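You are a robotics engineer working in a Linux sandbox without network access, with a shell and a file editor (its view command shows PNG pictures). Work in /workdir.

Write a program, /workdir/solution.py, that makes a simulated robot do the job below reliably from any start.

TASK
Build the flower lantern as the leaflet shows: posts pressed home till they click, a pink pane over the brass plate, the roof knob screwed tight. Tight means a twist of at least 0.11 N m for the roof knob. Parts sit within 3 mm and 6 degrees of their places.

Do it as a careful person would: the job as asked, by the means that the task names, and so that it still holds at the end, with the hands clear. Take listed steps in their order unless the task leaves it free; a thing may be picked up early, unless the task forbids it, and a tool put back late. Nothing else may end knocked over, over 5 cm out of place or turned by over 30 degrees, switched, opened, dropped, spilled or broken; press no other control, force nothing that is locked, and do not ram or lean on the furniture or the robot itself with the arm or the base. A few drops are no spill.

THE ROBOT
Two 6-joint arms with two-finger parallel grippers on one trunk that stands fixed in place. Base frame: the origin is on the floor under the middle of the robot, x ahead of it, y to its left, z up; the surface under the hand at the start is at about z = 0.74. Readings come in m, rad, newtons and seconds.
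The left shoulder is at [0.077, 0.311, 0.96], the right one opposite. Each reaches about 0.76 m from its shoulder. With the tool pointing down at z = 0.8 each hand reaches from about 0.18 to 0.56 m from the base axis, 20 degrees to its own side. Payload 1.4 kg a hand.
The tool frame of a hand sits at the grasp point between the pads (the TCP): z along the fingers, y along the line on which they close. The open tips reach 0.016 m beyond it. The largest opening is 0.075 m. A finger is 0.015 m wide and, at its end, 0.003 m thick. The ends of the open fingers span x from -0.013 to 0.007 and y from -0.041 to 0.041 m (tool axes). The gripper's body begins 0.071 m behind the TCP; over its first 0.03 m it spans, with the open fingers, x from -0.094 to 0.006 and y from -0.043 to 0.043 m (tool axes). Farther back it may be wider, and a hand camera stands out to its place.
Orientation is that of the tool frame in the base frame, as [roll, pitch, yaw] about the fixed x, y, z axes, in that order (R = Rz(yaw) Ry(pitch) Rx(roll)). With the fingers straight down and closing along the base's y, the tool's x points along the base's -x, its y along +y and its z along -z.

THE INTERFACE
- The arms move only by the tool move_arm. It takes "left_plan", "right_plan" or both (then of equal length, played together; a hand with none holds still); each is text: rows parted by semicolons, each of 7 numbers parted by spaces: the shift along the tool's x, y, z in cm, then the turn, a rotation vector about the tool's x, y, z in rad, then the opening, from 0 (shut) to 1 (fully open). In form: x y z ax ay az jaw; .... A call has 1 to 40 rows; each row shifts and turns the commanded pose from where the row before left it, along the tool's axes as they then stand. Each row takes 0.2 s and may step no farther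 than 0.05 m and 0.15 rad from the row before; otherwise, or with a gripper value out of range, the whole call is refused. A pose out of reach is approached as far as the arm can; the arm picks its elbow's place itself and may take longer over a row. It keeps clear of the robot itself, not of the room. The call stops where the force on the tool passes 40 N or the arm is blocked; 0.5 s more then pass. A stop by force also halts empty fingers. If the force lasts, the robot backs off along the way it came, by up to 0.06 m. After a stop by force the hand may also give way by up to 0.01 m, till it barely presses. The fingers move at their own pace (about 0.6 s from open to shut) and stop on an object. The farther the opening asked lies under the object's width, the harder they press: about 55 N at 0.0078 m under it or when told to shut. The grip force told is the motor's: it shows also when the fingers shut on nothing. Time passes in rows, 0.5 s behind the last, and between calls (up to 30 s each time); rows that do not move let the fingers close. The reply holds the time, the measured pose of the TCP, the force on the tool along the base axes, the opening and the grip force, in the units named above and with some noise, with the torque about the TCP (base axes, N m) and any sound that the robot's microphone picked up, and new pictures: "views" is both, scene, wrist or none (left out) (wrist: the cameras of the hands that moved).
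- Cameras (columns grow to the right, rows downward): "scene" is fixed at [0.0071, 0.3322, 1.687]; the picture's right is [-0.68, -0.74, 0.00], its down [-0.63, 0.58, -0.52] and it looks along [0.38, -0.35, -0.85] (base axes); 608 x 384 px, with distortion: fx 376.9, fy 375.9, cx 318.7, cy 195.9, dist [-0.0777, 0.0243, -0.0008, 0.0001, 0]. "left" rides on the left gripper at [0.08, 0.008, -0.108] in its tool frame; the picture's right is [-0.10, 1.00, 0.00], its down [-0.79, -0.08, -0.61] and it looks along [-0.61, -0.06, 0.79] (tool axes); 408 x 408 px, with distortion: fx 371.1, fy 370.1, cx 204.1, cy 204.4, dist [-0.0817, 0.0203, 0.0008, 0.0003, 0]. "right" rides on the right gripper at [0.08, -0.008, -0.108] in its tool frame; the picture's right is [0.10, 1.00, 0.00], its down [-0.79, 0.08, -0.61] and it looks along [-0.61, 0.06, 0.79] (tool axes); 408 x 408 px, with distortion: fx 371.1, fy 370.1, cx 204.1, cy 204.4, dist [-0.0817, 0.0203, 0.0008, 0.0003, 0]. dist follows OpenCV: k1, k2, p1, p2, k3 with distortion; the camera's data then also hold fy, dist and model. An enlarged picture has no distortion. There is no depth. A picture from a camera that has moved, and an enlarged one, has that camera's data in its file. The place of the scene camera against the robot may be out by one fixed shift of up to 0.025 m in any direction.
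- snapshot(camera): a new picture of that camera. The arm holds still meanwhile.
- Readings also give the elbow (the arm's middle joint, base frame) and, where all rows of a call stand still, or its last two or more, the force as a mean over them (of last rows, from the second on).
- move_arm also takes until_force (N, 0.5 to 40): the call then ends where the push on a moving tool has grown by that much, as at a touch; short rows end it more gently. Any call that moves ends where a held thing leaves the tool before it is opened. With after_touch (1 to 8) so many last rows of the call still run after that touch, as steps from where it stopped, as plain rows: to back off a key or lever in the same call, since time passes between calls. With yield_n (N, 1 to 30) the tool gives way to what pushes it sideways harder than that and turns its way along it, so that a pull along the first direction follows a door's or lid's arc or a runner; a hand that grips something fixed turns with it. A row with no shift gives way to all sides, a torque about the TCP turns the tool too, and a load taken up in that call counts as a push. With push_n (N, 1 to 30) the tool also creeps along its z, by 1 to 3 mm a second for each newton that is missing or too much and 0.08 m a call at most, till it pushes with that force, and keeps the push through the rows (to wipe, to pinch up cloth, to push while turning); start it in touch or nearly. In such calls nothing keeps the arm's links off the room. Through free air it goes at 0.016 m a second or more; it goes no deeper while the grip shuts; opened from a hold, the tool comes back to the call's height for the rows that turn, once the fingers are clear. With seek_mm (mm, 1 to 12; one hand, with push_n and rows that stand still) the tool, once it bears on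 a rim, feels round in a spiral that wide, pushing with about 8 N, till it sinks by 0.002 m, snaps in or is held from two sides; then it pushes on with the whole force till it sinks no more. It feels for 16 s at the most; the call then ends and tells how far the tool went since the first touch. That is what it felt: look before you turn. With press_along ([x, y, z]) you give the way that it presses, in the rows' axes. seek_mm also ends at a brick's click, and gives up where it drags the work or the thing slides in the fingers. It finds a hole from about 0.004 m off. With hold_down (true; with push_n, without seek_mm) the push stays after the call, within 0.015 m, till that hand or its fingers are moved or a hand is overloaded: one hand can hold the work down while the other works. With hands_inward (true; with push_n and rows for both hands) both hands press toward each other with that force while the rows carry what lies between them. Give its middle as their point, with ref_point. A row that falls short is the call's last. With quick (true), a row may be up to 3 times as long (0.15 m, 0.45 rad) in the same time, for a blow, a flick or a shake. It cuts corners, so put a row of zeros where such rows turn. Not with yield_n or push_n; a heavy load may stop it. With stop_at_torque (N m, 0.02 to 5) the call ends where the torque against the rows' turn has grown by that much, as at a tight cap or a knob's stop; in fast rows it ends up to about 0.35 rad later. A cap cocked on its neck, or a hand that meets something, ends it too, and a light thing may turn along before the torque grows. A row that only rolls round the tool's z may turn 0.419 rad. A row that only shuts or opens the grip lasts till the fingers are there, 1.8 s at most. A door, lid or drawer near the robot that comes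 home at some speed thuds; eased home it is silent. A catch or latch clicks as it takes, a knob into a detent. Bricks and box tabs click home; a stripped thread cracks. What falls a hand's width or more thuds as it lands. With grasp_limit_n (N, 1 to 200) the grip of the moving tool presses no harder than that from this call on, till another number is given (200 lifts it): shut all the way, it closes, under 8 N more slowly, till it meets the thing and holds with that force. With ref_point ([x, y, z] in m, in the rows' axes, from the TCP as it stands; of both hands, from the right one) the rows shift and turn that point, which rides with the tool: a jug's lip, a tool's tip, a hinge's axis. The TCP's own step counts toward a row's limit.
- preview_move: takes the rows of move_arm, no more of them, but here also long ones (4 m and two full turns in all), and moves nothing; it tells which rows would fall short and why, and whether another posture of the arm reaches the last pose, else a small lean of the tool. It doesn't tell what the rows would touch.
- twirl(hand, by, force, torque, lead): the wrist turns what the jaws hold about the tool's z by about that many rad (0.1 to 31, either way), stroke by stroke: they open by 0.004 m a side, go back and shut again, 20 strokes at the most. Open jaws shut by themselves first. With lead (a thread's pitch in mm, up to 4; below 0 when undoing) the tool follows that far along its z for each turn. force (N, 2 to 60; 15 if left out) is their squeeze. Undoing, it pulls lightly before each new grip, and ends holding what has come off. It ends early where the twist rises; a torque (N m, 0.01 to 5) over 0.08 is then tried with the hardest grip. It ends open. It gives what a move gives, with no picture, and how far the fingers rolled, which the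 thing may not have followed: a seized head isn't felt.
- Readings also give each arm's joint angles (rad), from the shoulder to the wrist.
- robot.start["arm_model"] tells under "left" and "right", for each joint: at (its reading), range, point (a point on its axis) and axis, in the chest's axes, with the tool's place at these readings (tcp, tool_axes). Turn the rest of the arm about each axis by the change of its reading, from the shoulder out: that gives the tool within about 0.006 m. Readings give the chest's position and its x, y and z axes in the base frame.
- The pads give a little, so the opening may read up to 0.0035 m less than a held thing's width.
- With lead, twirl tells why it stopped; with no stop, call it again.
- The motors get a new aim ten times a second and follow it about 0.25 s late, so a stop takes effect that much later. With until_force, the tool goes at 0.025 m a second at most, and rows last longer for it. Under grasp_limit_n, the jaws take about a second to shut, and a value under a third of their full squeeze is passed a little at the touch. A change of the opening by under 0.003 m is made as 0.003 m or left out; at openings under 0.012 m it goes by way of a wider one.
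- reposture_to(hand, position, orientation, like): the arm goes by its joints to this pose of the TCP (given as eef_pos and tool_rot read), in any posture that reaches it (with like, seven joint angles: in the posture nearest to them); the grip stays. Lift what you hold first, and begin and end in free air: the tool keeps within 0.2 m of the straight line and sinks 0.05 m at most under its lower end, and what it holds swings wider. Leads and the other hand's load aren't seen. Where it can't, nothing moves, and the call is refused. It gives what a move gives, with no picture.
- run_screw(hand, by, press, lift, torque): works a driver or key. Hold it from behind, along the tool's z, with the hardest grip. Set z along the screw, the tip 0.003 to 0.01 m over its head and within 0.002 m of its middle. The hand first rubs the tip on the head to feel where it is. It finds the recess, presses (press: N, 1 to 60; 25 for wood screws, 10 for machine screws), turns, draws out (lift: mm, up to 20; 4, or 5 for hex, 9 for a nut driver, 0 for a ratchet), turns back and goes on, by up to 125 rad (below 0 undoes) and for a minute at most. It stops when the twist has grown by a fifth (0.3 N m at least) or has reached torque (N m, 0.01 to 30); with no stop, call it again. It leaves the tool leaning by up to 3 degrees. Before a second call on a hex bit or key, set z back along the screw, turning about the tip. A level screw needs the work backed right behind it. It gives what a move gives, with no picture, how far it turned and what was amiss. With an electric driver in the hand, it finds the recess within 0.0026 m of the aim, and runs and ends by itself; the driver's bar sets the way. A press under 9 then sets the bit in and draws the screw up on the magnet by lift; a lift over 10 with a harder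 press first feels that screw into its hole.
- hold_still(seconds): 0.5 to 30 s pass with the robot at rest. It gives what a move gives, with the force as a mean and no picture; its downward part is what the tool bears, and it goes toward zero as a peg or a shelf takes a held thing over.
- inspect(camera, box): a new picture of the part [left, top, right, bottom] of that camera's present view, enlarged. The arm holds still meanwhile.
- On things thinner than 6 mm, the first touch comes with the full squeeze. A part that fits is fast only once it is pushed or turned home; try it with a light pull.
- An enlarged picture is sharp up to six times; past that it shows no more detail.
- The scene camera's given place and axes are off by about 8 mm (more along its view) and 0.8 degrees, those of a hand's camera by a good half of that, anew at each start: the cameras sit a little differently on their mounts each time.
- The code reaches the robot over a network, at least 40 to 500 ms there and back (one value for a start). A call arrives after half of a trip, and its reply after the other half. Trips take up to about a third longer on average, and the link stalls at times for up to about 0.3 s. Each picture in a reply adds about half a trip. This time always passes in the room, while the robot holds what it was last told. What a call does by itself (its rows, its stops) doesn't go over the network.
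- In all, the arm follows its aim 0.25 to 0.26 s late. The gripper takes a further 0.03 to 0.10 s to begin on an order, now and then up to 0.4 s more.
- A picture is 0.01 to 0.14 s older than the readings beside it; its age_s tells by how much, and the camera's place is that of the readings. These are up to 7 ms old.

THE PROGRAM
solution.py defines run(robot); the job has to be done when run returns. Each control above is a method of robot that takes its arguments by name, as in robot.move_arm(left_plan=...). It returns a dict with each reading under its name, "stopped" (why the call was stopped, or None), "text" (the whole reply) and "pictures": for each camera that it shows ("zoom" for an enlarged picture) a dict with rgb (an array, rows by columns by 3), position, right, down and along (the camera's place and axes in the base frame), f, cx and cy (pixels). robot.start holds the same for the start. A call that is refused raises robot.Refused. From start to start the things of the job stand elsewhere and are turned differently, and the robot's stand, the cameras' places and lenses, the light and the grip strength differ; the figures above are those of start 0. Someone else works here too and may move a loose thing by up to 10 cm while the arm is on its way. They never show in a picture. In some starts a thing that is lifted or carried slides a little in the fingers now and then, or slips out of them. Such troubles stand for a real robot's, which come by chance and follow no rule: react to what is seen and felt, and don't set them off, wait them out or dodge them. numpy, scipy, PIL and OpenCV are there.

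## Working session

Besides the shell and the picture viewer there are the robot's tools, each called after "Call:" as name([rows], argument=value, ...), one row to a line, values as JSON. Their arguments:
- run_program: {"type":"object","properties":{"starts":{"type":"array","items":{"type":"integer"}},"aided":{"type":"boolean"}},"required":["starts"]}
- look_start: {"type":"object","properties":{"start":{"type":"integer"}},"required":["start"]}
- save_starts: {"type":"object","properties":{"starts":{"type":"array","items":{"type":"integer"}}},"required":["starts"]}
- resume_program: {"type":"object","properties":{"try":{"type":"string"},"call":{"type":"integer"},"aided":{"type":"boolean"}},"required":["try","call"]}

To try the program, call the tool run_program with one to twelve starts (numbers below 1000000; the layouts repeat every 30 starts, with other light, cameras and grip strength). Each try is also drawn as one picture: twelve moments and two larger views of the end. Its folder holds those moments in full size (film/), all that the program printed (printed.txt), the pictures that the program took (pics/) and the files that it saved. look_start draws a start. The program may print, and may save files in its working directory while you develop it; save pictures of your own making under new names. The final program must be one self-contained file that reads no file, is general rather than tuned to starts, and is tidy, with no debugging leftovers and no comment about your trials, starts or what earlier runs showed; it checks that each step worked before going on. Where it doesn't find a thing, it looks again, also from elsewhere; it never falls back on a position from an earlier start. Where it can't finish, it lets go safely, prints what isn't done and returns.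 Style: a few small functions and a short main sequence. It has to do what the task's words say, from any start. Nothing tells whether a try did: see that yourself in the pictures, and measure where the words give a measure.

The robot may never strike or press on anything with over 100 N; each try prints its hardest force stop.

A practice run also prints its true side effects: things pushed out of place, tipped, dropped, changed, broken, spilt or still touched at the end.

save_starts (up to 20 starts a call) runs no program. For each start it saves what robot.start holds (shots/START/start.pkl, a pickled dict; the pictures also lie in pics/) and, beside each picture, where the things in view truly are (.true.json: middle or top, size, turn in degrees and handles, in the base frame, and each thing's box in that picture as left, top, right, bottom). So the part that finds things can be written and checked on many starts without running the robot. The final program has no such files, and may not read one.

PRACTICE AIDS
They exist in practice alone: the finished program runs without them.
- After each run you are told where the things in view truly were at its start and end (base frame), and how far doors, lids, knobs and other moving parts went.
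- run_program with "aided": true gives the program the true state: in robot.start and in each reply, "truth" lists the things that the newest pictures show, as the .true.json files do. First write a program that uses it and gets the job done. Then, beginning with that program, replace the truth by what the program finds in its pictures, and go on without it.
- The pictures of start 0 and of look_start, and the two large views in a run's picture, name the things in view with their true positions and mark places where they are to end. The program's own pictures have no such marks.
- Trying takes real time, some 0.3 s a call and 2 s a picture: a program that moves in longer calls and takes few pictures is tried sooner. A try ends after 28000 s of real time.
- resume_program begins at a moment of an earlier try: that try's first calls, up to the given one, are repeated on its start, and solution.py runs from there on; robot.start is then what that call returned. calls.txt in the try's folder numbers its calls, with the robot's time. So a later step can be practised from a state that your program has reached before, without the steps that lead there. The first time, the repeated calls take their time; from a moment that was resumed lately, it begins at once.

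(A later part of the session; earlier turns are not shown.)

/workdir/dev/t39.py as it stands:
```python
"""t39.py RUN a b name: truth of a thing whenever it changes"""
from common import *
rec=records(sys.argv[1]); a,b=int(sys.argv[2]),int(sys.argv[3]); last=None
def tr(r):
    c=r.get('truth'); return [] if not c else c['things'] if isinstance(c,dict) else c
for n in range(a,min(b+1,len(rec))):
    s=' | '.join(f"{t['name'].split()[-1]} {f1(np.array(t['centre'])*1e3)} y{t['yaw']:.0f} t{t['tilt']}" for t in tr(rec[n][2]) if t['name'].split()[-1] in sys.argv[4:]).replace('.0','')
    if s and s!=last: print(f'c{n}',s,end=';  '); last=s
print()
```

Call:
run_program(starts=[82,88,90,91,64,96,67,68,71,104,78,85], aided=true)

```text
start 82: the program ran to its end; ended at 1221 s after 822 calls; force stops 0; side effects: none; picture: runs/044_start82/film.png
truly, at the start (base frame, m): candle cup middle [0.286, 0.102, 0.755], turned 60.0 degrees; battery candle middle [0.404, 0.138, 0.778], turned 54.0 degrees; flower pane middle [0.536, -0.252, 0.797], turned 0.0 degrees; flower pane middle [0.536, -0.312, 0.797], turned 0.0 degrees; flower pane middle [0.536, -0.432, 0.797], turned 0.0 degrees; flower pane middle [0.536, -0.372, 0.797], turned 0.0 degrees; top frame middle [0.367, 0.271, 0.753], turned 1.0 degrees; lantern roof middle [0.341, -0.439, 0.783], turned 98.0 degrees; lantern post middle [0.553, 0.23, 0.807], turned -90.0 degrees; lantern post middle [0.553, 0.17, 0.807], turned -90.0 degrees; lantern post middle [0.553, 0.11, 0.807], turned -90.0 degrees; lantern post middle [0.553, 0.05, 0.807], turned -90.0 degrees; roof knob middle [0.615, -0.153, 0.754], turned 63.0 degrees
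truly, at the end (base frame, m): flower pane middle [0.414, -0.162, 0.821], turned 89.0 degrees; flower pane middle [0.368, -0.206, 0.821], turned -1.0 degrees; flower pane middle [0.324, -0.16, 0.821], turned 89.0 degrees; top frame middle [0.369, -0.161, 0.878], turned -1.0 degrees; lantern roof middle [0.369, -0.161, 0.911], turned 87.0 degrees; lantern post middle [0.324, -0.116, 0.821], turned 179.0 degrees; lantern post middle [0.323, -0.206, 0.821], turned 179.0 degrees; lantern post middle [0.413, -0.207, 0.821], turned -92.0 degrees; roof knob middle [0.369, -0.161, 0.952], turned 88.0 degrees; lantern base middle [0.369, -0.161, 0.763], turned -91.0 degrees; work board middle [0.448, -0.1, 0.753], turned -90.0 degrees
The lantern is built.

start 88: the program ran to its end; ended at 1122 s after 693 calls; force stops 0; side effects: none; picture: runs/044_start88/film.png
truly, at the start (base frame, m): candle cup middle [0.233, 0.02, 0.755], turned 58.0 degrees; battery candle middle [0.25, 0.151, 0.778], turned -112.0 degrees; flower pane middle [0.486, -0.052, 0.797], turned 0.0 degrees; flower pane middle [0.486, -0.112, 0.797], turned 0.0 degrees; flower pane middle [0.486, -0.232, 0.797], turned 0.0 degrees; flower pane middle [0.486, -0.172, 0.797], turned 0.0 degrees; top frame middle [0.329, 0.455, 0.753], turned 110.0 degrees; lantern roof middle [0.309, -0.225, 0.783], turned 112.0 degrees; lantern post middle [0.503, 0.43, 0.807], turned -90.0 degrees; lantern post middle [0.503, 0.37, 0.807], turned -90.0 degrees; lantern post middle [0.503, 0.31, 0.807], turned -90.0 degrees; lantern post middle [0.503, 0.25, 0.807], turned -90.0 degrees; roof knob middle [0.315, -0.088, 0.762], turned 42.0 degrees
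truly, at the end (base frame, m): flower pane middle [0.319, -0.011, 0.821], turned -1.0 degrees; flower pane middle [0.274, -0.054, 0.821], turned 89.0 degrees; top frame middle [0.318, -0.056, 0.878], turned -2.0 degrees; lantern roof middle [0.318, -0.056, 0.911], turned 87.0 degrees; lantern post middle [0.274, -0.01, 0.821], turned 179.0 degrees; lantern post middle [0.272, -0.1, 0.821], turned 179.0 degrees; lantern post middle [0.364, -0.011, 0.821], turned 179.0 degrees; roof knob middle [0.318, -0.056, 0.952], turned 53.0 degrees; lantern base middle [0.318, -0.056, 0.763], turned -91.0 degrees
Trying again, as the left arm fell short.
Trying again, as the frame slipped out of the fingers.
The lantern is built.

start 90: the program ran to its end; ended at 1656 s after 888 calls; force stops 0; side effects: none; picture: runs/044_start90/film.png
truly, at the start (base frame, m): candle cup middle [0.41, 0.149, 0.758], turned -1.0 degrees; battery candle middle [0.332, -0.229, 0.778], turned -48.0 degrees; flower pane middle [0.536, -0.252, 0.797], turned 0.0 degrees; flower pane middle [0.536, -0.312, 0.797], turned 0.0 degrees; flower pane middle [0.536, -0.432, 0.797], turned 0.0 degrees; flower pane middle [0.536, -0.372, 0.797], turned 0.0 degrees; top frame middle [0.419, 0.28, 0.753], turned 48.0 degrees; lantern roof middle [0.338, -0.39, 0.783], turned -120.0 degrees; lantern post middle [0.553, 0.23, 0.807], turned -90.0 degrees; lantern post middle [0.553, 0.17, 0.807], turned -90.0 degrees; lantern post middle [0.553, 0.11, 0.807], turned -90.0 degrees; lantern post middle [0.553, 0.05, 0.807], turned -90.0 degrees; roof knob middle [0.627, -0.238, 0.754], turned -126.0 degrees; lantern base middle [0.493, -0.1, 0.763], turned -90.0 degrees;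 work board middle [0.448, -0.1, 0.753], turned -90.0 degrees
truly, at the end (base frame, m): flower pane middle [0.379, -0.155, 0.821], turned 9.0 degrees; flower pane middle [0.327, -0.119, 0.821], turned 99.0 degrees; top frame middle [0.371, -0.111, 0.878], turned 98.0 degrees; lantern roof middle [0.367, -0.111, 0.916], turned -82.0 degrees; lantern post middle [0.32, -0.073, 0.821], turned -171.0 degrees; lantern post middle [0.334, -0.162, 0.821], turned -171.0 degrees; lantern post middle [0.423, -0.148, 0.821], turned -81.0 degrees; roof knob middle [0.37, -0.111, 0.957], turned 164.0 degrees; lantern base middle [0.371, -0.111, 0.763], turned -81.0 degrees; work board middle [0.448, -0.1, 0.753], turned -90.0 degrees
Trying again, as the base slipped out of the fingers.
Trying again, as the knob is not on its stud.
Trying again, as the knob is not on its stud.
Trying again, as the knob is not on its stud.
Trying again, as the roof is not where it was.
Stopped, as the knob is not on its stud. Not done: knob.

start 91: the program ran to its end; ended at 1004 s after 677 calls; force stops 0; side effects: none; picture: runs/044_start91/film.png
truly, at the start (base frame, m): candle cup middle [0.607, -0.073, 0.756], turned -61.0 degrees; battery candle middle [0.328, -0.216, 0.778], turned -164.0 degrees; flower pane middle [0.536, -0.252, 0.797], turned 0.0 degrees; flower pane middle [0.536, -0.312, 0.797], turned 0.0 degrees; flower pane middle [0.536, -0.432, 0.797], turned 0.0 degrees; flower pane middle [0.536, -0.372, 0.797], turned 0.0 degrees; top frame middle [0.361, 0.099, 0.753], turned -159.0 degrees; lantern roof middle [0.368, -0.341, 0.783], turned -84.0 degrees; lantern post middle [0.553, 0.23, 0.807], turned -90.0 degrees; lantern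 post middle [0.553, 0.17, 0.807], turned -90.0 degrees; lantern post middle [0.553, 0.11, 0.807], turned -90.0 degrees; lantern post middle [0.553, 0.05, 0.807], turned -90.0 degrees; roof knob middle [0.313, -0.092, 0.762], turned -133.0 degrees; work board middle [0.448, -0.1, 0.753], turned -90.0 degrees; lantern base middle [0.493, -0.1, 0.763], turned -90.0 degrees; lantern leaflet middle [0.759, -0.18, 0.873], turned -93.0 degrees
truly, at the end (base frame, m): flower pane middle [0.372, -0.064, 0.821], turned -1.0 degrees; top frame middle [0.371, -0.109, 0.878], turned 88.0 degrees; lantern roof middle [0.371, -0.108, 0.911], turned -93.0 degrees; lantern post middle [0.326, -0.063, 0.821], turned 179.0 degrees; lantern post middle [0.325, -0.153, 0.821], turned 179.0 degrees; lantern post middle [0.416, -0.064, 0.821], turned 179.0 degrees; roof knob middle [0.371, -0.108, 0.952], turned -106.0 degrees; lantern base middle [0.371, -0.109, 0.763], turned -91.0 degrees; work board middle [0.448, -0.1, 0.753], turned -90.0 degrees
Trying again, as the base is not where it was.
The lantern is built.

start 64: the program ran to its end; ended at 1306 s after 788 calls; force stops 0; side effects: none; picture: runs/044_start64/film.png
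truly, at the start (base frame, m): candle cup middle [0.357, 0.071, 0.758], turned 157.0 degrees; battery candle middle [0.503, 0.356, 0.778], turned -146.0 degrees; flower pane middle [0.536, -0.152, 0.797], turned 0.0 degrees; flower pane middle [0.536, -0.212, 0.797], turned 0.0 degrees; flower pane middle [0.536, -0.332, 0.797], turned 0.0 degrees; flower pane middle [0.536, -0.272, 0.797], turned 0.0 degrees; top frame middle [0.35, 0.334, 0.753], turned 138.0 degrees; lantern roof middle [0.33, -0.275, 0.783], turned 171.0 degrees; lantern post middle [0.553, 0.33, 0.807], turned -90.0 degrees; lantern post middle [0.553, 0.27, 0.807], turned -90.0 degrees; lantern post middle [0.553, 0.21, 0.807], turned -90.0 degrees; lantern post middle [0.553, 0.15, 0.807], turned -90.0 degrees; roof knob middle [0.282, -0.126, 0.754], turned -133.0 degrees; lantern base middle [0.493, 0.0, 0.763], turned -90.0 degrees; work board middle [0.448, 0.0, 0.753], turned -90.0 degrees
truly, at the end (base frame, m): flower pane middle [0.368, -0.086, 0.821], turned 0.0 degrees; flower pane middle [0.367, -0.177, 0.821], turned 0.0 degrees; flower pane middle [0.322, -0.131, 0.821], turned 90.0 degrees; top frame middle [0.368, -0.131, 0.878], turned 89.0 degrees; lantern roof middle [0.368, -0.131, 0.911], turned 177.0 degrees; lantern post middle [0.323, -0.086, 0.821], turned 180.0 degrees; lantern post middle [0.322, -0.176, 0.821], turned 179.0 degrees; lantern post middle [0.412, -0.177, 0.821], turned 180.0 degrees; roof knob middle [0.368, -0.131, 0.952], turned -102.0 degrees; lantern base middle [0.368, -0.131, 0.763], turned -90.0 degrees
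Trying again, as the knob is not where it was.
Trying again, as the knob slipped out of the fingers.
Trying again, as the knob was not caught.
Trying again, as the knob is not where it was put.
The lantern is built.

start 96: the program ran to its end; ended at 1164 s after 631 calls; force stops 0; side effects: none; picture: runs/044_start96/film.png
truly, at the start (base frame, m): candle cup middle [0.379, -0.097, 0.758], turned 136.0 degrees; battery candle middle [0.262, 0.27, 0.778], turned -67.0 degrees; flower pane middle [0.486, -0.101, 0.797], turned 0.0 degrees; flower pane middle [0.486, -0.161, 0.797], turned 0.0 degrees; flower pane middle [0.486, -0.281, 0.797], turned 0.0 degrees; flower pane middle [0.486, -0.221, 0.797], turned 0.0 degrees; top frame middle [0.329, 0.414, 0.753], turned -8.0 degrees; lantern roof middle [0.28, -0.24, 0.783], turned -6.0 degrees; lantern post middle [0.503, 0.38, 0.807], turned -90.0 degrees; lantern post middle [0.503, 0.32, 0.807], turned -90.0 degrees; lantern post middle [0.503, 0.26, 0.807], turned -90.0 degrees; lantern post middle [0.503, 0.2, 0.807], turned -90.0 degrees; roof knob middle [0.298, -0.069, 0.762], turned 174.0 degrees; work board middle [0.398, 0.05, 0.753], turned -90.0 degrees; lantern base middle [0.443, 0.05, 0.763], turned -90.0 degrees; lantern leaflet middle [0.695, 0.07, 0.873], turned -85.0 degrees
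truly, at the end (base frame, m): flower pane middle [0.363, -0.052, 0.821], turned 89.0 degrees; flower pane middle [0.318, -0.097, 0.821], turned -1.0 degrees; top frame middle [0.318, -0.052, 0.878], turned -91.0 degrees; lantern roof middle [0.318, -0.052, 0.911], turned -3.0 degrees; lantern post middle [0.272, -0.096, 0.821], turned 179.0 degrees; lantern post middle [0.362, -0.097, 0.821], turned -179.0 degrees; roof knob middle [0.318, -0.052, 0.952], turned 35.0 degrees; lantern base middle [0.318, -0.052, 0.763], turned -90.0 degrees
The lantern is built.

start 67: the program ran to its end; ended at 1122 s after 644 calls; force stops 0; side effects: none; picture: runs/044_start67/film.png
truly, at the start (base frame, m): candle cup middle [0.287, -0.165, 0.758], turned -165.0 degrees; battery candle middle [0.409, -0.193, 0.778], turned -116.0 degrees; flower pane middle [0.486, -0.202, 0.797], turned 0.0 degrees; flower pane middle [0.486, -0.262, 0.797], turned 0.0 degrees; flower pane middle [0.486, -0.382, 0.797], turned 0.0 degrees; flower pane middle [0.486, -0.322, 0.797], turned 0.0 degrees; top frame middle [0.395, 0.207, 0.753], turned -1.0 degrees; lantern roof middle [0.302, -0.409, 0.783], turned 128.0 degrees; lantern post middle [0.503, 0.28, 0.807], turned -90.0 degrees; lantern post middle [0.503, 0.22, 0.807], turned -90.0 degrees; lantern post middle [0.503, 0.16, 0.807], turned -90.0 degrees; lantern post middle [0.503, 0.1, 0.807], turned -90.0 degrees; roof knob middle [0.281, 0.105, 0.762], turned -96.0 degrees; lantern base middle [0.443, -0.05, 0.763], turned -90.0 degrees; work board middle [0.398, -0.05, 0.753], turned -90.0 degrees; lantern leaflet middle [0.72, 0.041, 0.873], turned -106.0 degrees
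truly, at the end (base frame, m): battery candle middle [0.319, -0.042, 0.806], turned -88.0 degrees; flower pane middle [0.321, 0.002, 0.821], turned -2.0 degrees; flower pane middle [0.317, -0.088, 0.821], turned -2.0 degrees; flower pane middle [0.274, -0.041, 0.821], turned 88.0 degrees; top frame middle [0.319, -0.043, 0.878], turned -92.0 degrees; lantern roof middle [0.319, -0.043, 0.911], turned -94.0 degrees; lantern post middle [0.275, 0.004, 0.821], turned 178.0 degrees; lantern post middle [0.272, -0.086, 0.821], turned 177.0 degrees; lantern post middle [0.365, 0.001, 0.821], turned -92.0 degrees; lantern post middle [0.362, -0.089, 0.821], turned -92.0 degrees; roof knob middle [0.319, -0.043, 0.952], turned -24.0 degrees; lantern base middle [0.319, -0.043, 0.763], turned -92.0 degrees; work board middle [0.398, -0.05, 0.753], turned -90.0 degrees
The lantern is built.

start 68: the program ran to its end; ended at 1250 s after 930 calls; force stops 0; side effects: none; picture: runs/044_start68/film.png
truly, at the start (base frame, m): candle cup middle [0.377, -0.038, 0.758], turned 8.0 degrees; battery candle middle [0.51, 0.174, 0.778], turned 6.0 degrees; flower pane middle [0.536, -0.201, 0.797], turned 0.0 degrees; flower pane middle [0.536, -0.261, 0.797], turned 0.0 degrees; flower pane middle [0.536, -0.381, 0.797], turned 0.0 degrees; flower pane middle [0.536, -0.321, 0.797], turned 0.0 degrees; top frame middle [0.341, 0.229, 0.753], turned 44.0 degrees; lantern roof middle [0.354, -0.347, 0.783], turned 147.0 degrees; lantern post middle [0.553, 0.28, 0.807], turned -90.0 degrees; lantern post middle [0.553, 0.22, 0.807], turned -90.0 degrees; lantern post middle [0.553, 0.16, 0.807], turned -90.0 degrees; lantern post middle [0.553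, 0.1, 0.807], turned -90.0 degrees; roof knob middle [0.328, 0.03, 0.762], turned 11.0 degrees
truly, at the end (base frame, m): flower pane middle [0.412, -0.152, 0.821], turned 89.0 degrees; flower pane middle [0.367, -0.197, 0.821], turned -1.0 degrees; flower pane middle [0.322, -0.151, 0.821], turned 89.0 degrees; top frame middle [0.368, -0.152, 0.878], turned 88.0 degrees; lantern roof middle [0.368, -0.152, 0.911], turned 177.0 degrees; lantern post middle [0.323, -0.106, 0.821], turned 180.0 degrees; lantern post middle [0.322, -0.196, 0.821], turned 179.0 degrees; lantern post middle [0.412, -0.197, 0.821], turned 179.0 degrees; roof knob middle [0.368, -0.152, 0.952], turned 85.0 degrees; lantern base middle [0.368, -0.152, 0.763], turned -91.0 degrees
Trying again, as the post did not go into its place.
Trying again, as the post did not go into its place.
The lantern is built.

start 71: the program ran to its end; ended at 956 s after 642 calls; force stops 0; side effects: none; picture: runs/044_start71/film.png
truly, at the start (base frame, m): candle cup middle [0.308, 0.058, 0.758], turned 14.0 degrees; battery candle middle [0.265, 0.152, 0.778], turned 46.0 degrees; flower pane middle [0.486, -0.101, 0.797], turned 0.0 degrees; flower pane middle [0.486, -0.161, 0.797], turned 0.0 degrees; flower pane middle [0.486, -0.281, 0.797], turned 0.0 degrees; flower pane middle [0.486, -0.221, 0.797], turned 0.0 degrees; top frame middle [0.3, 0.293, 0.753], turned -158.0 degrees; lantern roof middle [0.299, -0.27, 0.783], turned 66.0 degrees; lantern post middle [0.503, 0.38, 0.807], turned -90.0 degrees; lantern post middle [0.503, 0.32, 0.807], turned -90.0 degrees; lantern post middle [0.503, 0.26, 0.807], turned -90.0 degrees; lantern post middle [0.503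, 0.2, 0.807], turned -90.0 degrees; lantern base middle [0.443, 0.05, 0.763], turned -90.0 degrees; work board middle [0.398, 0.05, 0.753], turned -90.0 degrees
truly, at the end (base frame, m): flower pane middle [0.363, -0.047, 0.821], turned 91.0 degrees; flower pane middle [0.319, -0.092, 0.821], turned 1.0 degrees; top frame middle [0.318, -0.048, 0.878], turned 180.0 degrees; lantern roof middle [0.318, -0.047, 0.911], turned 179.0 degrees; lantern post middle [0.364, -0.092, 0.821], turned -179.0 degrees; roof knob middle [0.318, -0.047, 0.952], turned 60.0 degrees; lantern base middle [0.318, -0.048, 0.763], turned -89.0 degrees
The lantern is built.

start 104: the program ran to its end; ended at 1035 s after 698 calls; force stops 0; side effects: none; picture: runs/044_start104/film.png
truly, at the start (base frame, m): candle cup middle [0.251, 0.096, 0.758], turned 61.0 degrees; battery candle middle [0.44, 0.292, 0.778], turned -75.0 degrees; flower pane middle [0.486, -0.151, 0.797], turned 0.0 degrees; flower pane middle [0.486, -0.211, 0.797], turned 0.0 degrees; flower pane middle [0.486, -0.331, 0.797], turned 0.0 degrees; flower pane middle [0.486, -0.271, 0.797], turned 0.0 degrees; top frame middle [0.305, 0.281, 0.753], turned -146.0 degrees; lantern roof middle [0.286, -0.241, 0.783], turned -100.0 degrees; lantern post middle [0.503, 0.33, 0.807], turned -90.0 degrees; lantern post middle [0.503, 0.27, 0.807], turned -90.0 degrees; lantern post middle [0.503, 0.21, 0.807], turned -90.0 degrees; lantern post middle [0.503, 0.15, 0.807], turned -90.0 degrees; roof knob middle [0.564, -0.395, 0.754], turned -21.0 degrees
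truly, at the end (base frame, m): flower pane middle [0.364, -0.054, 0.821], turned 89.0 degrees; flower pane middle [0.318, -0.099, 0.821], turned -2.0 degrees; top frame middle [0.319, -0.055, 0.878], turned 88.0 degrees; lantern roof middle [0.319, -0.055, 0.911], turned -93.0 degrees; lantern post middle [0.273, -0.098, 0.821], turned 179.0 degrees; lantern post middle [0.363, -0.1, 0.821], turned 179.0 degrees; roof knob middle [0.319, -0.055, 0.952], turned -55.0 degrees; lantern base middle [0.319, -0.054, 0.763], turned -91.0 degrees
The lantern is built.

start 78: the program ran to its end; ended at 1139 s after 692 calls; force stops 0; side effects: none; picture: runs/044_start78/film.png
truly, at the start (base frame, m): candle cup middle [0.607, -0.212, 0.756], turned -153.0 degrees; battery candle middle [0.386, -0.211, 0.778], turned -77.0 degrees; flower pane middle [0.536, -0.352, 0.797], turned 0.0 degrees; flower pane middle [0.536, -0.412, 0.797], turned 0.0 degrees; flower pane middle [0.536, -0.532, 0.797], turned 0.0 degrees; flower pane middle [0.536, -0.472, 0.797], turned 0.0 degrees; top frame middle [0.381, 0.159, 0.753], turned -99.0 degrees; lantern roof middle [0.387, -0.528, 0.783], turned -91.0 degrees; lantern post middle [0.553, 0.13, 0.807], turned -90.0 degrees; lantern post middle [0.553, 0.07, 0.807], turned -90.0 degrees; lantern post middle [0.553, 0.01, 0.807], turned -90.0 degrees; lantern post middle [0.553, -0.05, 0.807], turned -90.0 degrees; roof knob middle [0.367, -0.368, 0.762], turned 61.0 degrees
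truly, at the end (base frame, m): candle cup middle [0.372, -0.116, 0.782], turned 180.0 degrees; battery candle middle [0.456, -0.06, 0.771], turned -73.0 degrees; flower pane middle [0.416, -0.116, 0.821], turned 90.0 degrees; flower pane middle [0.372, -0.071, 0.821], turned 0.0 degrees; flower pane middle [0.326, -0.117, 0.821], turned 89.0 degrees; top frame middle [0.371, -0.117, 0.878], turned 89.0 degrees; lantern roof middle [0.371, -0.117, 0.911], turned -93.0 degrees; lantern post middle [0.326, -0.071, 0.821], turned -180.0 degrees; lantern post middle [0.326, -0.161, 0.821], turned 180.0 degrees; lantern post middle [0.416, -0.072, 0.821], turned 180.0 degrees; lantern post middle [0.416, -0.162, 0.821], turned -90.0 degrees; roof knob middle [0.371, -0.117, 0.952], turned -167.0 degrees; work board middle [0.448, -0.2, 0.753], turned -90.0 degrees; lantern base middle [0.371, -0.117, 0.763], turned -90.0 degrees
Trying again, as the cup did not go into its place.
Trying again, as the post is not where it was.
The lantern is built.

start 85: the program ran to its end; ended at 1254 s after 736 calls; force stops 0; side effects: none; picture: runs/044_start85/film.png
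truly, at the start (base frame, m): candle cup middle [0.294, 0.092, 0.757], turned -12.0 degrees; battery candle middle [0.345, -0.229, 0.778], turned -144.0 degrees; flower pane middle [0.536, -0.352, 0.797], turned 0.0 degrees; flower pane middle [0.536, -0.412, 0.797], turned 0.0 degrees; flower pane middle [0.536, -0.532, 0.797], turned 0.0 degrees; flower pane middle [0.536, -0.472, 0.797], turned 0.0 degrees; top frame middle [0.454, 0.103, 0.753], turned 79.0 degrees; lantern roof middle [0.353, -0.418, 0.783], turned 54.0 degrees; lantern post middle [0.553, 0.13, 0.807], turned -90.0 degrees; lantern post middle [0.553, 0.07, 0.807], turned -90.0 degrees; lantern post middle [0.553, 0.01, 0.807], turned -90.0 degrees; lantern post middle [0.553, -0.05, 0.807], turned -90.0 degrees; roof knob middle [0.328, -0.154, 0.762], turned 56.0 degrees; work board middle [0.448, -0.2, 0.753], turned -90.0 degrees
truly, at the end (base frame, m): candle cup middle [0.37, -0.163, 0.782], turned -56.0 degrees; battery candle middle [0.369, -0.163, 0.806], turned -144.0 degrees; flower pane middle [0.415, -0.163, 0.821], turned 90.0 degrees; flower pane middle [0.37, -0.118, 0.821], turned 0.0 degrees; flower pane middle [0.369, -0.208, 0.821], turned 0.0 degrees; top frame middle [0.369, -0.163, 0.878], turned 89.0 degrees; lantern roof middle [0.37, -0.163, 0.911], turned 88.0 degrees; lantern post middle [0.325, -0.118, 0.821], turned 179.0 degrees; lantern post middle [0.324, -0.208, 0.821], turned 180.0 degrees; lantern post middle [0.415, -0.118, 0.821], turned 178.0 degrees; lantern post middle [0.414, -0.208, 0.821], turned -90.0 degrees; roof knob middle [0.37, -0.163, 0.952], turned 129.0 degrees; lantern base middle [0.369, -0.163, 0.763], turned -90.0 degrees;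 work board middle [0.448, -0.2, 0.753], turned -90.0 degrees
The lantern is built.
```

```bash
cd /workdir/dev; ./sm 044_start78 | cut -c1-150 | head -30; python3 t39.py 044_start78 0 700 candle | cut -c1-900
```

```text
#finding c0 
  located base lead .71 1.41 13 0,0,11.9 lean 0 yaw 0
  located roof lead .22 1.01 13 -106.0,-328.1,31.0 lean .1 yaw -.5
  located roof lead .26 1.05 16 -106.0,-328.0,31.0 lean .1 yaw -.5
  located frame lead .70 1.52 16 -112.1,359.1,5.3 lean .3 yaw -8.6
  located candle lead .53 .70 16 -107.2,-10.9,22.1 lean .1 yaw 0
  located cup lead .27 .24 16 114.4,-12.3,7.0 lean 21.3 yaw 0
  located knob lead .77 .29 16 -126.1,-167.8,13.8 lean 1.2 yaw 0
#cup c41 [r40.0]
  SAID Trying again, as the cup did not go into its place. c 109
  FIND ['base', 'cup'] c 109
  located base lead .79 1.49 1 .5,0,11.9 lean .3 yaw 0[r37.2]
  located cup lead .64 .36 3 -154.5,-112.3,10.0 lean .4 yaw -45.1
#cup c127 [r10.0] cup;[r10.0] cand;
#setting c174 [r10.0] base;
#posts c188 [r30.0]
  SAID Trying again, as the post is not where it was. c 190
  FIND ['post'] c 190
  located post lead .71 1.04 3 60.5,150.1,54.3 lean .2 yaw -.2
#posts c196 [r30.0] post;[r15.0](snap)[l30.0](snap) post;[l30.0] post;[r15.0](snap)[l20.0] post;[r15.0](snap)
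#panes c364 [r10.0] pane;[r10.0] pane;[r10.0] pane;[r20.0] pane;
#frame c528 [r0] fram;[r10.0] roof;
#knob c580 [r0]
    c678 {'stop_at_torque': .14} stopped in row 19 (right hand): the torque grew by the amount asked
    c686 {'stop_at_torque': .21} stopped in row 7 (right hand): the torque grew by the amount asked
  SAID The lantern is built. c 690
END c 692 cpu 232 real 2247
c0 candle 386,-211,778 y-77 t0;  c158 candle 386,-211,779 y-77 t0;  c160 candle 385,-211,795 y-77 t0;  c161 candle 495,-199,833 y-77 t1;  c163 candle 494,-199,828 y-77 t0;  c164 candle 494,-199,826 y-77 t0;  c167 candle 494,-199,816 y-77 t0;  c169 candle 494,-199,806 y-77 t0;  c171 candle 494,-199,807 y-77 t0;  c172 candle 494,-199,806 y-77 t0;  c180 candle 492,-200,811 y-77 t1;  c181 candle 369,-118,817 y-77 t1;  c183 candle 370,-117,812 y-77 t0;  c184 candle 371,-116,807 y-77 t0;  c186 candle 371,-116,806 y-77 t0;  c189 candle 516,-48,856 y-60 t30;  c190 candle 517,-48,856 y-60 t30;  c191 candle 455,-60,771 y-76 t78;  c226 candle 455,-60,771 y-75 t78;  c252 candle 455,-60,771 y-74 t78;  c269 candle 456,-60,771 y-73 t78;  c272 candle 456,-60,772 y-73 t78;  c521 candle 456,-60,771 y-73 t78;  
```

```bash
cd /workdir && ls && wc -l src/*.py && cat src/n_job.py
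```

```text
dev
pics
runs
shots
solution.py
src
src_036
src_044
start0
v
   87 src/a_geom.py
  129 src/b_shape.py
  151 src/c_kit.py
  187 src/d_vision.py
   68 src/e_grid.py
  110 src/f_chain.py
  128 src/g_arm.py
   97 src/h_parts.py
  106 src/i_world.py
  199 src/k_plan.py
  199 src/l_find.py
  329 src/m_handle.py
   83 src/n_job.py
 1873 total


# ---------------------------------------------------------------- the job

def lay_knob_ready(world, site):
    """Stands the knob where the lantern will neither be in its way nor hide it."""
    def suits(place):
        return abs(place[1] - site[1]) > 0.15 and place[0] < -0.04

    if not (suits(world.knob.T[:2, 3]) and lean_of(world.knob.T) < 20 * DEG):
        set_aside(world, world.knob, site - [0, 0.2], suits)


def fit_cup_and_candle(world):
    put_in(world, world.cup, Seat(upright(0, 0, DECK), world.base, 6))
    put_in(world, world.candle, Seat(upright(0, 0, 4 * MM), world.cup, 16))


def bring_base_near(world):
    seat = choose_site(world)
    site = seat.T[:2, 3]
    for part in (world.roof, world.frame):
        if not vacant(world, site, 0.078, world.things(part)):
            set_aside(world, part, part.T[:2, 3], lambda place: np.abs(place - site).max() > 0.17)
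    lay_knob_ready(world, site)
    put_in(world, world.base, seat, rise=0.012)
    lay_knob_ready(world, site)


def fit_posts(world):
    for post, (x, y) in zip(world.posts, [(1, -1), (1, 1), (-1, -1), (-1, 1)]):
        seat = Seat(upright(x * PITCH, y * PITCH, 14 * MM), world.base, 10)
        put_in(world, post, seat, rise=0.025)
        if not post.clicked:
            press_home(world, post, seat)


def fit_panes(world):
    for pane, (x, y) in zip(world.panes, [(1, 0), (0, 1), (-1, 0), (0, -1)]):
        put_in(world, pane, Seat(upright(x * PITCH, y * PITCH, DECK, x * np.pi / 2), world.base, 98), rise=0.03)


def fit_frame_and_roof(world):
    lay_knob_ready(world, world.base.T[:2, 3])
    put_in(world, world.frame, Seat(upright(0, 0, 124 * MM), world.base, 8))
    put_in(world, world.roof, Seat(upright(0, 0, 4 * MM), world.frame, 7))


def fit_knob(world):
    seat = Seat(upright(0, 0, 61.6 * MM), world.roof, 8.4, swing=95 * DEG)
    world.knob.seat = seat
    screw_on(world, seat)


def stand_clear(world, arm):
    """Puts down what the hand still holds, and takes it out of the way."""
    if arm.held:
        with suppress(Trouble):
            set_aside(world, arm.held, arm.T[:2, 3])
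    if part := arm.held:
        arm.go(moved(arm.T, -arm.T[2, 3] * EZ), until_force=8)
        let_go(arm)
        draw_back(world, arm, part)
    if arm.located:
        arm.go(*route(world, arm, arm.calibration.robot_on_board @ arm.home))


STEPS = {"finding the parts": survey, "cup and candle": fit_cup_and_candle, "setting the base near": bring_base_near,
         "posts": fit_posts, "panes": fit_panes, "frame and roof": fit_frame_and_roof, "knob": fit_knob}


def run(robot):
    world, left = World(robot), list(STEPS)
    try:
        for name, step in STEPS.items():
            insist(world, step)
            left.remove(name)
        print("The lantern is built.")
    except (Trouble, robot.Refused) as trouble:
        print(f"Stopped, as {trouble}. Not done: {', '.join(left)}.")
    for arm in sorted(world.arms, key=lambda arm: not arm.held):
        with suppress(Trouble, robot.Refused):
            stand_clear(world, arm)
```

```bash
cd /workdir && cat src/m_handle.py
```

```text
# ---------------------------------------------------------------- handling

LEAD, SNUG, TIGHT = 1 * MM / (2 * np.pi), 0.14, 0.21


def pick(world, arm, part, grasp, rise):
    """Looks at the part from close by, takes it and lifts it, unless the hand turns out to have no way in."""
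    opening = min(part.width + GAP, OPEN)
    for _ in range(3):
        way_in, before = approach(world, arm, part.T @ grasp, opening, part, part.T), part.local
        if way_in is None:
            return False
        views = [] if in_sight(world, arm, way_in, part) else look_closely(world, part, 1)
        arm.jaw = opening
        travel(world, arm, way_in)
        if world.settle(views + world.look(arm).views, part, part.nearby()) < (0.3 if part.found_again else 0.5):
            part.local = before
            raise Trouble(f"the {part.name} is not where it was", part)
        if span(before, part.local) < 6 * MM:
            break
    arm.go(moved(part.T @ grasp, 2 * MM * EZ), stride=0.012)
    arm.steer(part.T @ grasp, within=0.7 * MM)
    arm.grip(0)
    if abs(arm.opening - part.width + 1.2 * MM) > min(3.5 * MM, 0.4 * part.width):
        raise Trouble(f"the {part.name} was not caught", part)
    views, arm.held = world.look(arm).views, part
    part.hand_to(arm)
    centred = moved(part.local, -(part.local @ grasp)[1, 3] * EY)
    world.settle(views, part, [(centred, in_hand(arm, 0.7, 1.5, 1), 8, 0)])
    arm.go(moved(arm.T, rise * EZ), stride=0.015)
    return True


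def in_hand(arm, down, ahead, pitch):
    """The covariance of the held part's pose, if it may have slid down or ahead, or pitched between the pads."""
    pads = inv(arm.held.T) @ pose(apply(arm.T, 8 * MM * EZ), turn(heading(arm.T) * EZ))
    R, p = pads[:3, :3], pads[:3, 3]
    J = np.block([[R, np.cross(p, R.T).T], [np.zeros((3, 3)), R]]) * spread([ahead, 0.3, down], [0.3, pitch, 0.3])
    return J @ J.T


def follow_hold(world, arm, view):
    """Corrects the held part's pose if the picture shows that it has slid or pitched between the fingers."""
    part, before, tried = arm.held, arm.held.local, []
    slides = [(slide, 1, 0.3, (5, 2.5), 6.5) for slide in (2, 4, 6, 8, 10)]
    for slide, down, pitch, radii, handicap in [(0, 0.3, 0.2, (4, 2.5), 0), *slides, (0, 3, 4, (16, 6, 2.5), 18),
                                                (0, 8, 10, (40, 10, 2.5), 20)]:
        part.local = moved(before, -slide * MM * arm.T[2, :3])
        fit = Fit({part: in_hand(arm, down, down / 4, pitch)}, world.things()).refine([view], world.with_load(part), radii)
        hits, sought = fit.support(*world.with_load(part))
        tried.append((2 * hits - sought - handicap, part.local))
    part.local = max(tried, key=lambda entry: entry[0])[1]


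def shiftable(world, view, seat):
    """How far the lantern, and the part that the seat is on, may have shifted, so far as the view can tell."""
    free = {part: part.doubt([0.5, 0.5, 0.1], 0.05, 0.5) for part in seat.chain()[1:2]}
    free |= {world.base: world.base.doubt([1, 1, 0.01], 0.01, 1)}
    return {part: doubt * (1 if len(view.visible(part, world.things())) > 15 else 0.02) for part, doubt in free.items()}


def watch(world, arm, seat, close=True):
    """Measures the held part against the lantern."""
    part, view = arm.held, arm.view()
    follow_hold(world, arm, view)
    free = shiftable(world, view, seat) | {part: in_hand(arm, 0.3, 0.05, 0.3)}
    fit, base = world.look(arm, free, part if close else None, radius=8, view=view), world.base
    if close and seat.holder is base:
        shifts = [(moved(base.local, 1.5 * MM * np.r_[way, 0]), free[base], 3, 0.03) for way in ROUND[::4]]
        world.settle(fit.views, base, [(base.local, free[base], 3, 0), *shifts])
    return fit


def offset(part, seat):
    """How far the part's foot is beside its place, at the worst, and how high above it."""
    off = apply(part.T, part.foot) - apply(part.nearest_turn(seat.T), part.foot)
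    return np.abs(off[:, :2] @ seat.T[:2, :2]).max(), off[:, 2].mean()


def over(arm, seat, height):
    """The hand's pose that holds its part at that height over the seat."""
    return moved(arm.held.nearest_turn(seat.T), height * EZ) @ inv(arm.held.local)


def align(world, arm, seat, height):
    part = arm.held
    for slack in np.linspace(0.6, 1.0, 4) * MM:
        arm.steer(over(arm, seat, height), apply(part.local, part.foot))
        watch(world, arm, seat)
        beside, above = offset(part, seat)
        if beside < slack and above > height - 1.5 * MM:
            return


def push_down(arm, force, seconds, **options):
    way = arm.reading_for(moved(arm.T, -0.02 * EZ))[:3, 3] - arm.reading[:3, 3]
    arm.send(arm.still(round(seconds / 0.2)), push_n=force, press_along=list(unit(way) @ arm.reading[:3, :3]), **options)


def pressing(arm):
    return arm.force[2] > 4.5


def enter(world, arm, seat, way_in=2.5 * MM):
    """Gets the part's foot into the mouth of its seat."""
    part = arm.held
    for _ in range(5):
        align(world, arm, seat, seat.depth + 2.5 * MM)
        push_down(arm, 5, 1)
        watch(world, arm, seat, close=False)
        above = offset(part, seat)[1] - seat.depth
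        if above < -way_in or part.clicked:
            return
        if pressing(arm):
            sight = apply(part.T, part.foot).mean(0) - (arm.T @ arm.mount)[:3, 3]
            part.local = inv(arm.T) @ moved(part.T, -(above + 0.5 * MM) / sight[2] * sight)
        ease(arm)
        arm.go(moved(arm.T, 3 * MM * EZ))
    raise Trouble(f"the {part.name} did not go into its place", world.base, seat.holder, part)


def sink(world, arm, seat):
    """Lowers the part in its guides till it stands."""
    part = arm.held
    for force in (5, 5, 5, 5, 8, 8):
        height = offset(part, seat)[1]
        if height > 15 * MM and arm.force[2] > 12:
            arm.go(over(arm, seat, seat.depth + 8 * MM), stride=0.012)
            raise Trouble(f"the {part.name} jammed on its way down", world.base, part)
        elif height > 15 * MM:
            arm.steer(over(arm, seat, max(height - 30 * MM, 8 * MM)), within=0.8 * MM)
            watch(world, arm, seat, close=False)
        elif part.clicked or height < 4 * MM and pressing(arm):
            return
        elif height < -10 * MM:
            raise Trouble(f"the {part.name} found nothing to stand on", world.base, seat.holder, part)
        else:
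            push_down(arm, force, 0.8 + max(height, 0) / 0.008)


def ease(arm):
    """Takes the pressure off."""
    for _ in range(4):
        if arm.force[2] > 3.5:
            arm.go(moved(arm.T, (arm.force[2] - 1) / 3000 * EZ))


def draw_back(world, arm, part):
    back = approach(world, arm, arm.T, arm.jaw, part, part.T)
    arm.go(moved(arm.T, -0.04 * arm.T[:3, 2]) if back is None else back, stride=0.012)


def let_go(arm):
    ease(arm)
    arm.grip(arm.forget().width + GAP)


def release(world, arm, seat):
    """Lets go, draws back and sees how the part stands."""
    part = arm.held
    let_go(arm)
    draw_back(world, arm, part)
    view = arm.view()
    world.look(arm, shiftable(world, view, seat), radius=8, view=view)
    part.hand_to(seat.holder)
    beside = inv(seat.T) @ part.T
    level = seat.local @ upright(*beside[:2, 3], 0, yaw_of(beside))
    proud = 1 if part in world.posts else 0.1
    guesses = [(level, part.doubt([2, 2, proud], 0.1, 2), 12, 0), (part.local, part.doubt(3, 3, 3), 12, 0.12)]
    if world.settle([view], part, guesses if lean_of(seat.T) < 10 * DEG else part.nearby()) < 0.35:
        raise Trouble(f"the {part.name} is not where it was put", *world.with_load(part))
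    for load in world.with_load(part)[1:]:
        if world.settle([view], load, [(load.local, load.doubt(0.5, 0.5, 0.5), 6, 0)]) < 0.35:
            raise Trouble(f"the {load.name} has come out of its place", load)


def press_home(world, post, seat):
    """Takes the post anew with the wrist straight above it, and pushes harder and harder till it clicks."""
    arm, grasp, _, _ = next_move(world, post, seat, 0, holds([[42], [56], [72]], [15, 10, 20]))
    if arm.held or pick(world, arm, post, grasp, 0):
        start = arm.T
        for force in range(8, 33, 4):
            if not post.clicked and math.dist(arm.T[:2, 3], start[:2, 3]) < 4 * MM:
                push_down(arm, force, 1)
        release(world, arm, seat)
    if not post.clicked:
        raise Trouble("a post did not click", post)


def carry(world, part, seat, rise=0.02, last_holds=None):
    """Brings the part to just above its seat, putting it down on the way if need be; returns the arm that holds it."""
    for _ in range(7):
        arm, grasp, target, goal = next_move(world, part, seat, rise, last_holds or part.holds)
        if arm.held or pick(world, arm, part, grasp, rise):
            travel(world, arm, moved(goal, (target.depth + 8 * MM) * EZ) @ inv(part.local))
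            fit = watch(world, arm, target, close=False)
            for under in target.chain()[1:]:
                if fit.support(under)[1] > 40 and fit.share(under) < (0.15 if under.found_again else 0.3):
                    raise Trouble(f"the {under.name} is not where it was", world.base, under)
            if target is seat:
                return arm
            set_down(world, arm, target)
    raise Trouble(f"the {part.name} could not be brought to its place", part)


def set_down(world, arm, seat):
    if seat.depth:
        enter(world, arm, seat)
    else:
        arm.steer(over(arm, seat, 3 * MM), within=1.5 * MM)
    sink(world, arm, seat)
    release(world, arm, seat)


def roll(arm, knob, angle, step, **options):
    """Turns the hand about the knob's axis, following its thread; tells whether that was stopped."""
    axis, before = pose(knob.T[:3, 3]), swing_of(arm, arm.T)
    goals = [axis @ upright(0, 0, LEAD * a, a) @ inv(axis) @ arm.T
             for a in np.linspace(0, angle, 2 + int(abs(angle) / step))[1:]]
    stopped = arm.go(*goals, **options)
    if arm.jaw == 0:
        knob.local = moved(knob.local, LEAD * (swing_of(arm, arm.T) - before) * EZ)
    return bool(stopped)


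def regrip(world, arm, knob, seat):
    """Opens, turns back, looks at the knob on its stud and takes it anew; returns the gap under it."""
    arm.grip(knob.width + GAP)
    roll(arm, knob, seat.swing - swing_of(arm, arm.T), 10 * DEG)
    view = arm.view()
    free = shiftable(world, view, seat) | {world.roof: world.roof.doubt([0.5, 0.5, 0.1], 0.05, 2)}
    if world.look(arm, free | {knob: knob.doubt([0.1, 0.1, 0.5], 0.01, 0)}, view=view).share(knob) < 0.35:
        raise Trouble("the knob is not on its stud", knob)
    return knob.local[2, 3] - seat.local[2, 3]


def screw_on(world, seat):
    """Stands the knob on its stud and turns it, stroke by stroke, till it is down and a fresh grip finds it tight."""
    knob, grasp, down = world.knob, holds([[12]], [0])[0], False
    if knob.holder not in world.arms and math.dist(knob.T[:3, 3], seat.T[:3, 3]) < 10 * MM:
        arm = next_move(world, knob, seat, 0, [grasp])[0]
        if not pick(world, arm, knob, inv(knob.T) @ upright(*knob.T[:3, 3], bearing(arm, knob.T) + seat.swing) @ grasp, 0):
            raise NoWay("no hand can get at the knob", knob)
    else:
        arm = carry(world, knob, seat, last_holds=[grasp])
        enter(world, arm, seat, 1.2 * MM)
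    arm.held, knob.holder, knob.local = None, seat.holder, moved(seat.local, offset(knob, seat)[1] * EZ)
    for _ in range(22):
        if down:
            arm.go(moved(arm.T, -1.5 * MM * EZ))
            stopped = roll(arm, knob, -30 * DEG, 1.5 * DEG, stop_at_torque=TIGHT)
        else:
            stopped = roll(arm, knob, -seat.swing - swing_of(arm, arm.T), 10 * DEG, stop_at_torque=SNUG)
        gap = regrip(world, arm, knob, seat)
        if down and stopped and gap < 0.7 * MM:
            return draw_back(world, arm, knob)
        down = stopped and gap < 1.2 * MM
        arm.steer(upright(*knob.T[:3, 3], bearing(arm, knob.T) + seat.swing) @ grasp, within=0.6 * MM)
        arm.grip(0)
    raise Trouble("the knob is not tight", knob)


def in_place(part, seat):
    miss = inv(part.nearest_turn(seat.T)) @ part.T
    within = 3.5 * MM if seat.holder else 10 * MM
    return (not isinstance(part.holder, Arm) and np.linalg.norm(miss[:3, 3]) < within
            and np.linalg.norm(turn_vector(miss)) < 5 * DEG)


def put_in(world, part, seat, rise=0.02):
    """Puts the part on its seat, unless it is there, and sees that it is."""
    part.seat = seat
    if not in_place(part, seat):
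        for other in [arm.held for arm in world.arms if arm.held not in (part, None)]:
            set_aside(world, other, other.T[:2, 3])
        set_down(world, carry(world, part, seat, rise), seat)
    if not in_place(part, seat):
        raise Trouble(f"the {part.name} does not sit in its place", part)
    part.hand_to(seat.holder)
    part.fitted = bool(seat.holder)


def set_aside(world, part, near, suits=lambda place: True):
    """Stands the part on a free place that suits, if an arm can get at it."""
    for place in [place for place in free_places(world, part, near, 0.015) if suits(place)][:9:2]:
        with suppress(NoWay):
            seat = Seat(upright(*place), play=8)
            return set_down(world, carry(world, part, seat), seat)


def recover(world, doubted):
    """Finds the parts that are in doubt, and puts back those that have come out of their places in the lantern.

    One that a hand still holds is put down, to be taken anew.
    """
    held = [part for part in doubted if part.holder in world.arms]
    lying = [part for part in world.things() if part in doubted and part not in held]
    for part in lying:
        part.found_again = True
        for arm in world.arms:
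            if not arm.held and math.dist(arm.T[:3, 3], apply(part.T, part.centre)) < 0.07:
                arm.grip(max(part.width + GAP, arm.jaw))
                draw_back(world, arm, part)
    search(world, lying, ROUNDS)
    for part in held:
        if part not in world.panes:
            set_aside(world, part, part.T[:2, 3])
            search(world, [] if part.holder else [part], ROUNDS)
    for part in lying + held:
        if part.fitted:
            put_in(world, part, part.seat)


def insist(world, step):
    """Takes the step; after a trouble, it looks anew and tries again."""
    troubles, doubted = [], set()
    while True:
        try:
            recover(world, doubted & set(world.things()))
            doubted.clear()
            return step(world)
        except Trouble as trouble:
            troubles.append(str(trouble))
            if troubles.count(str(trouble)) > 3 or len(troubles) > 9:
                raise
            doubted.update(trouble.parts)
            print(f"Trying again, as {trouble}.")
```

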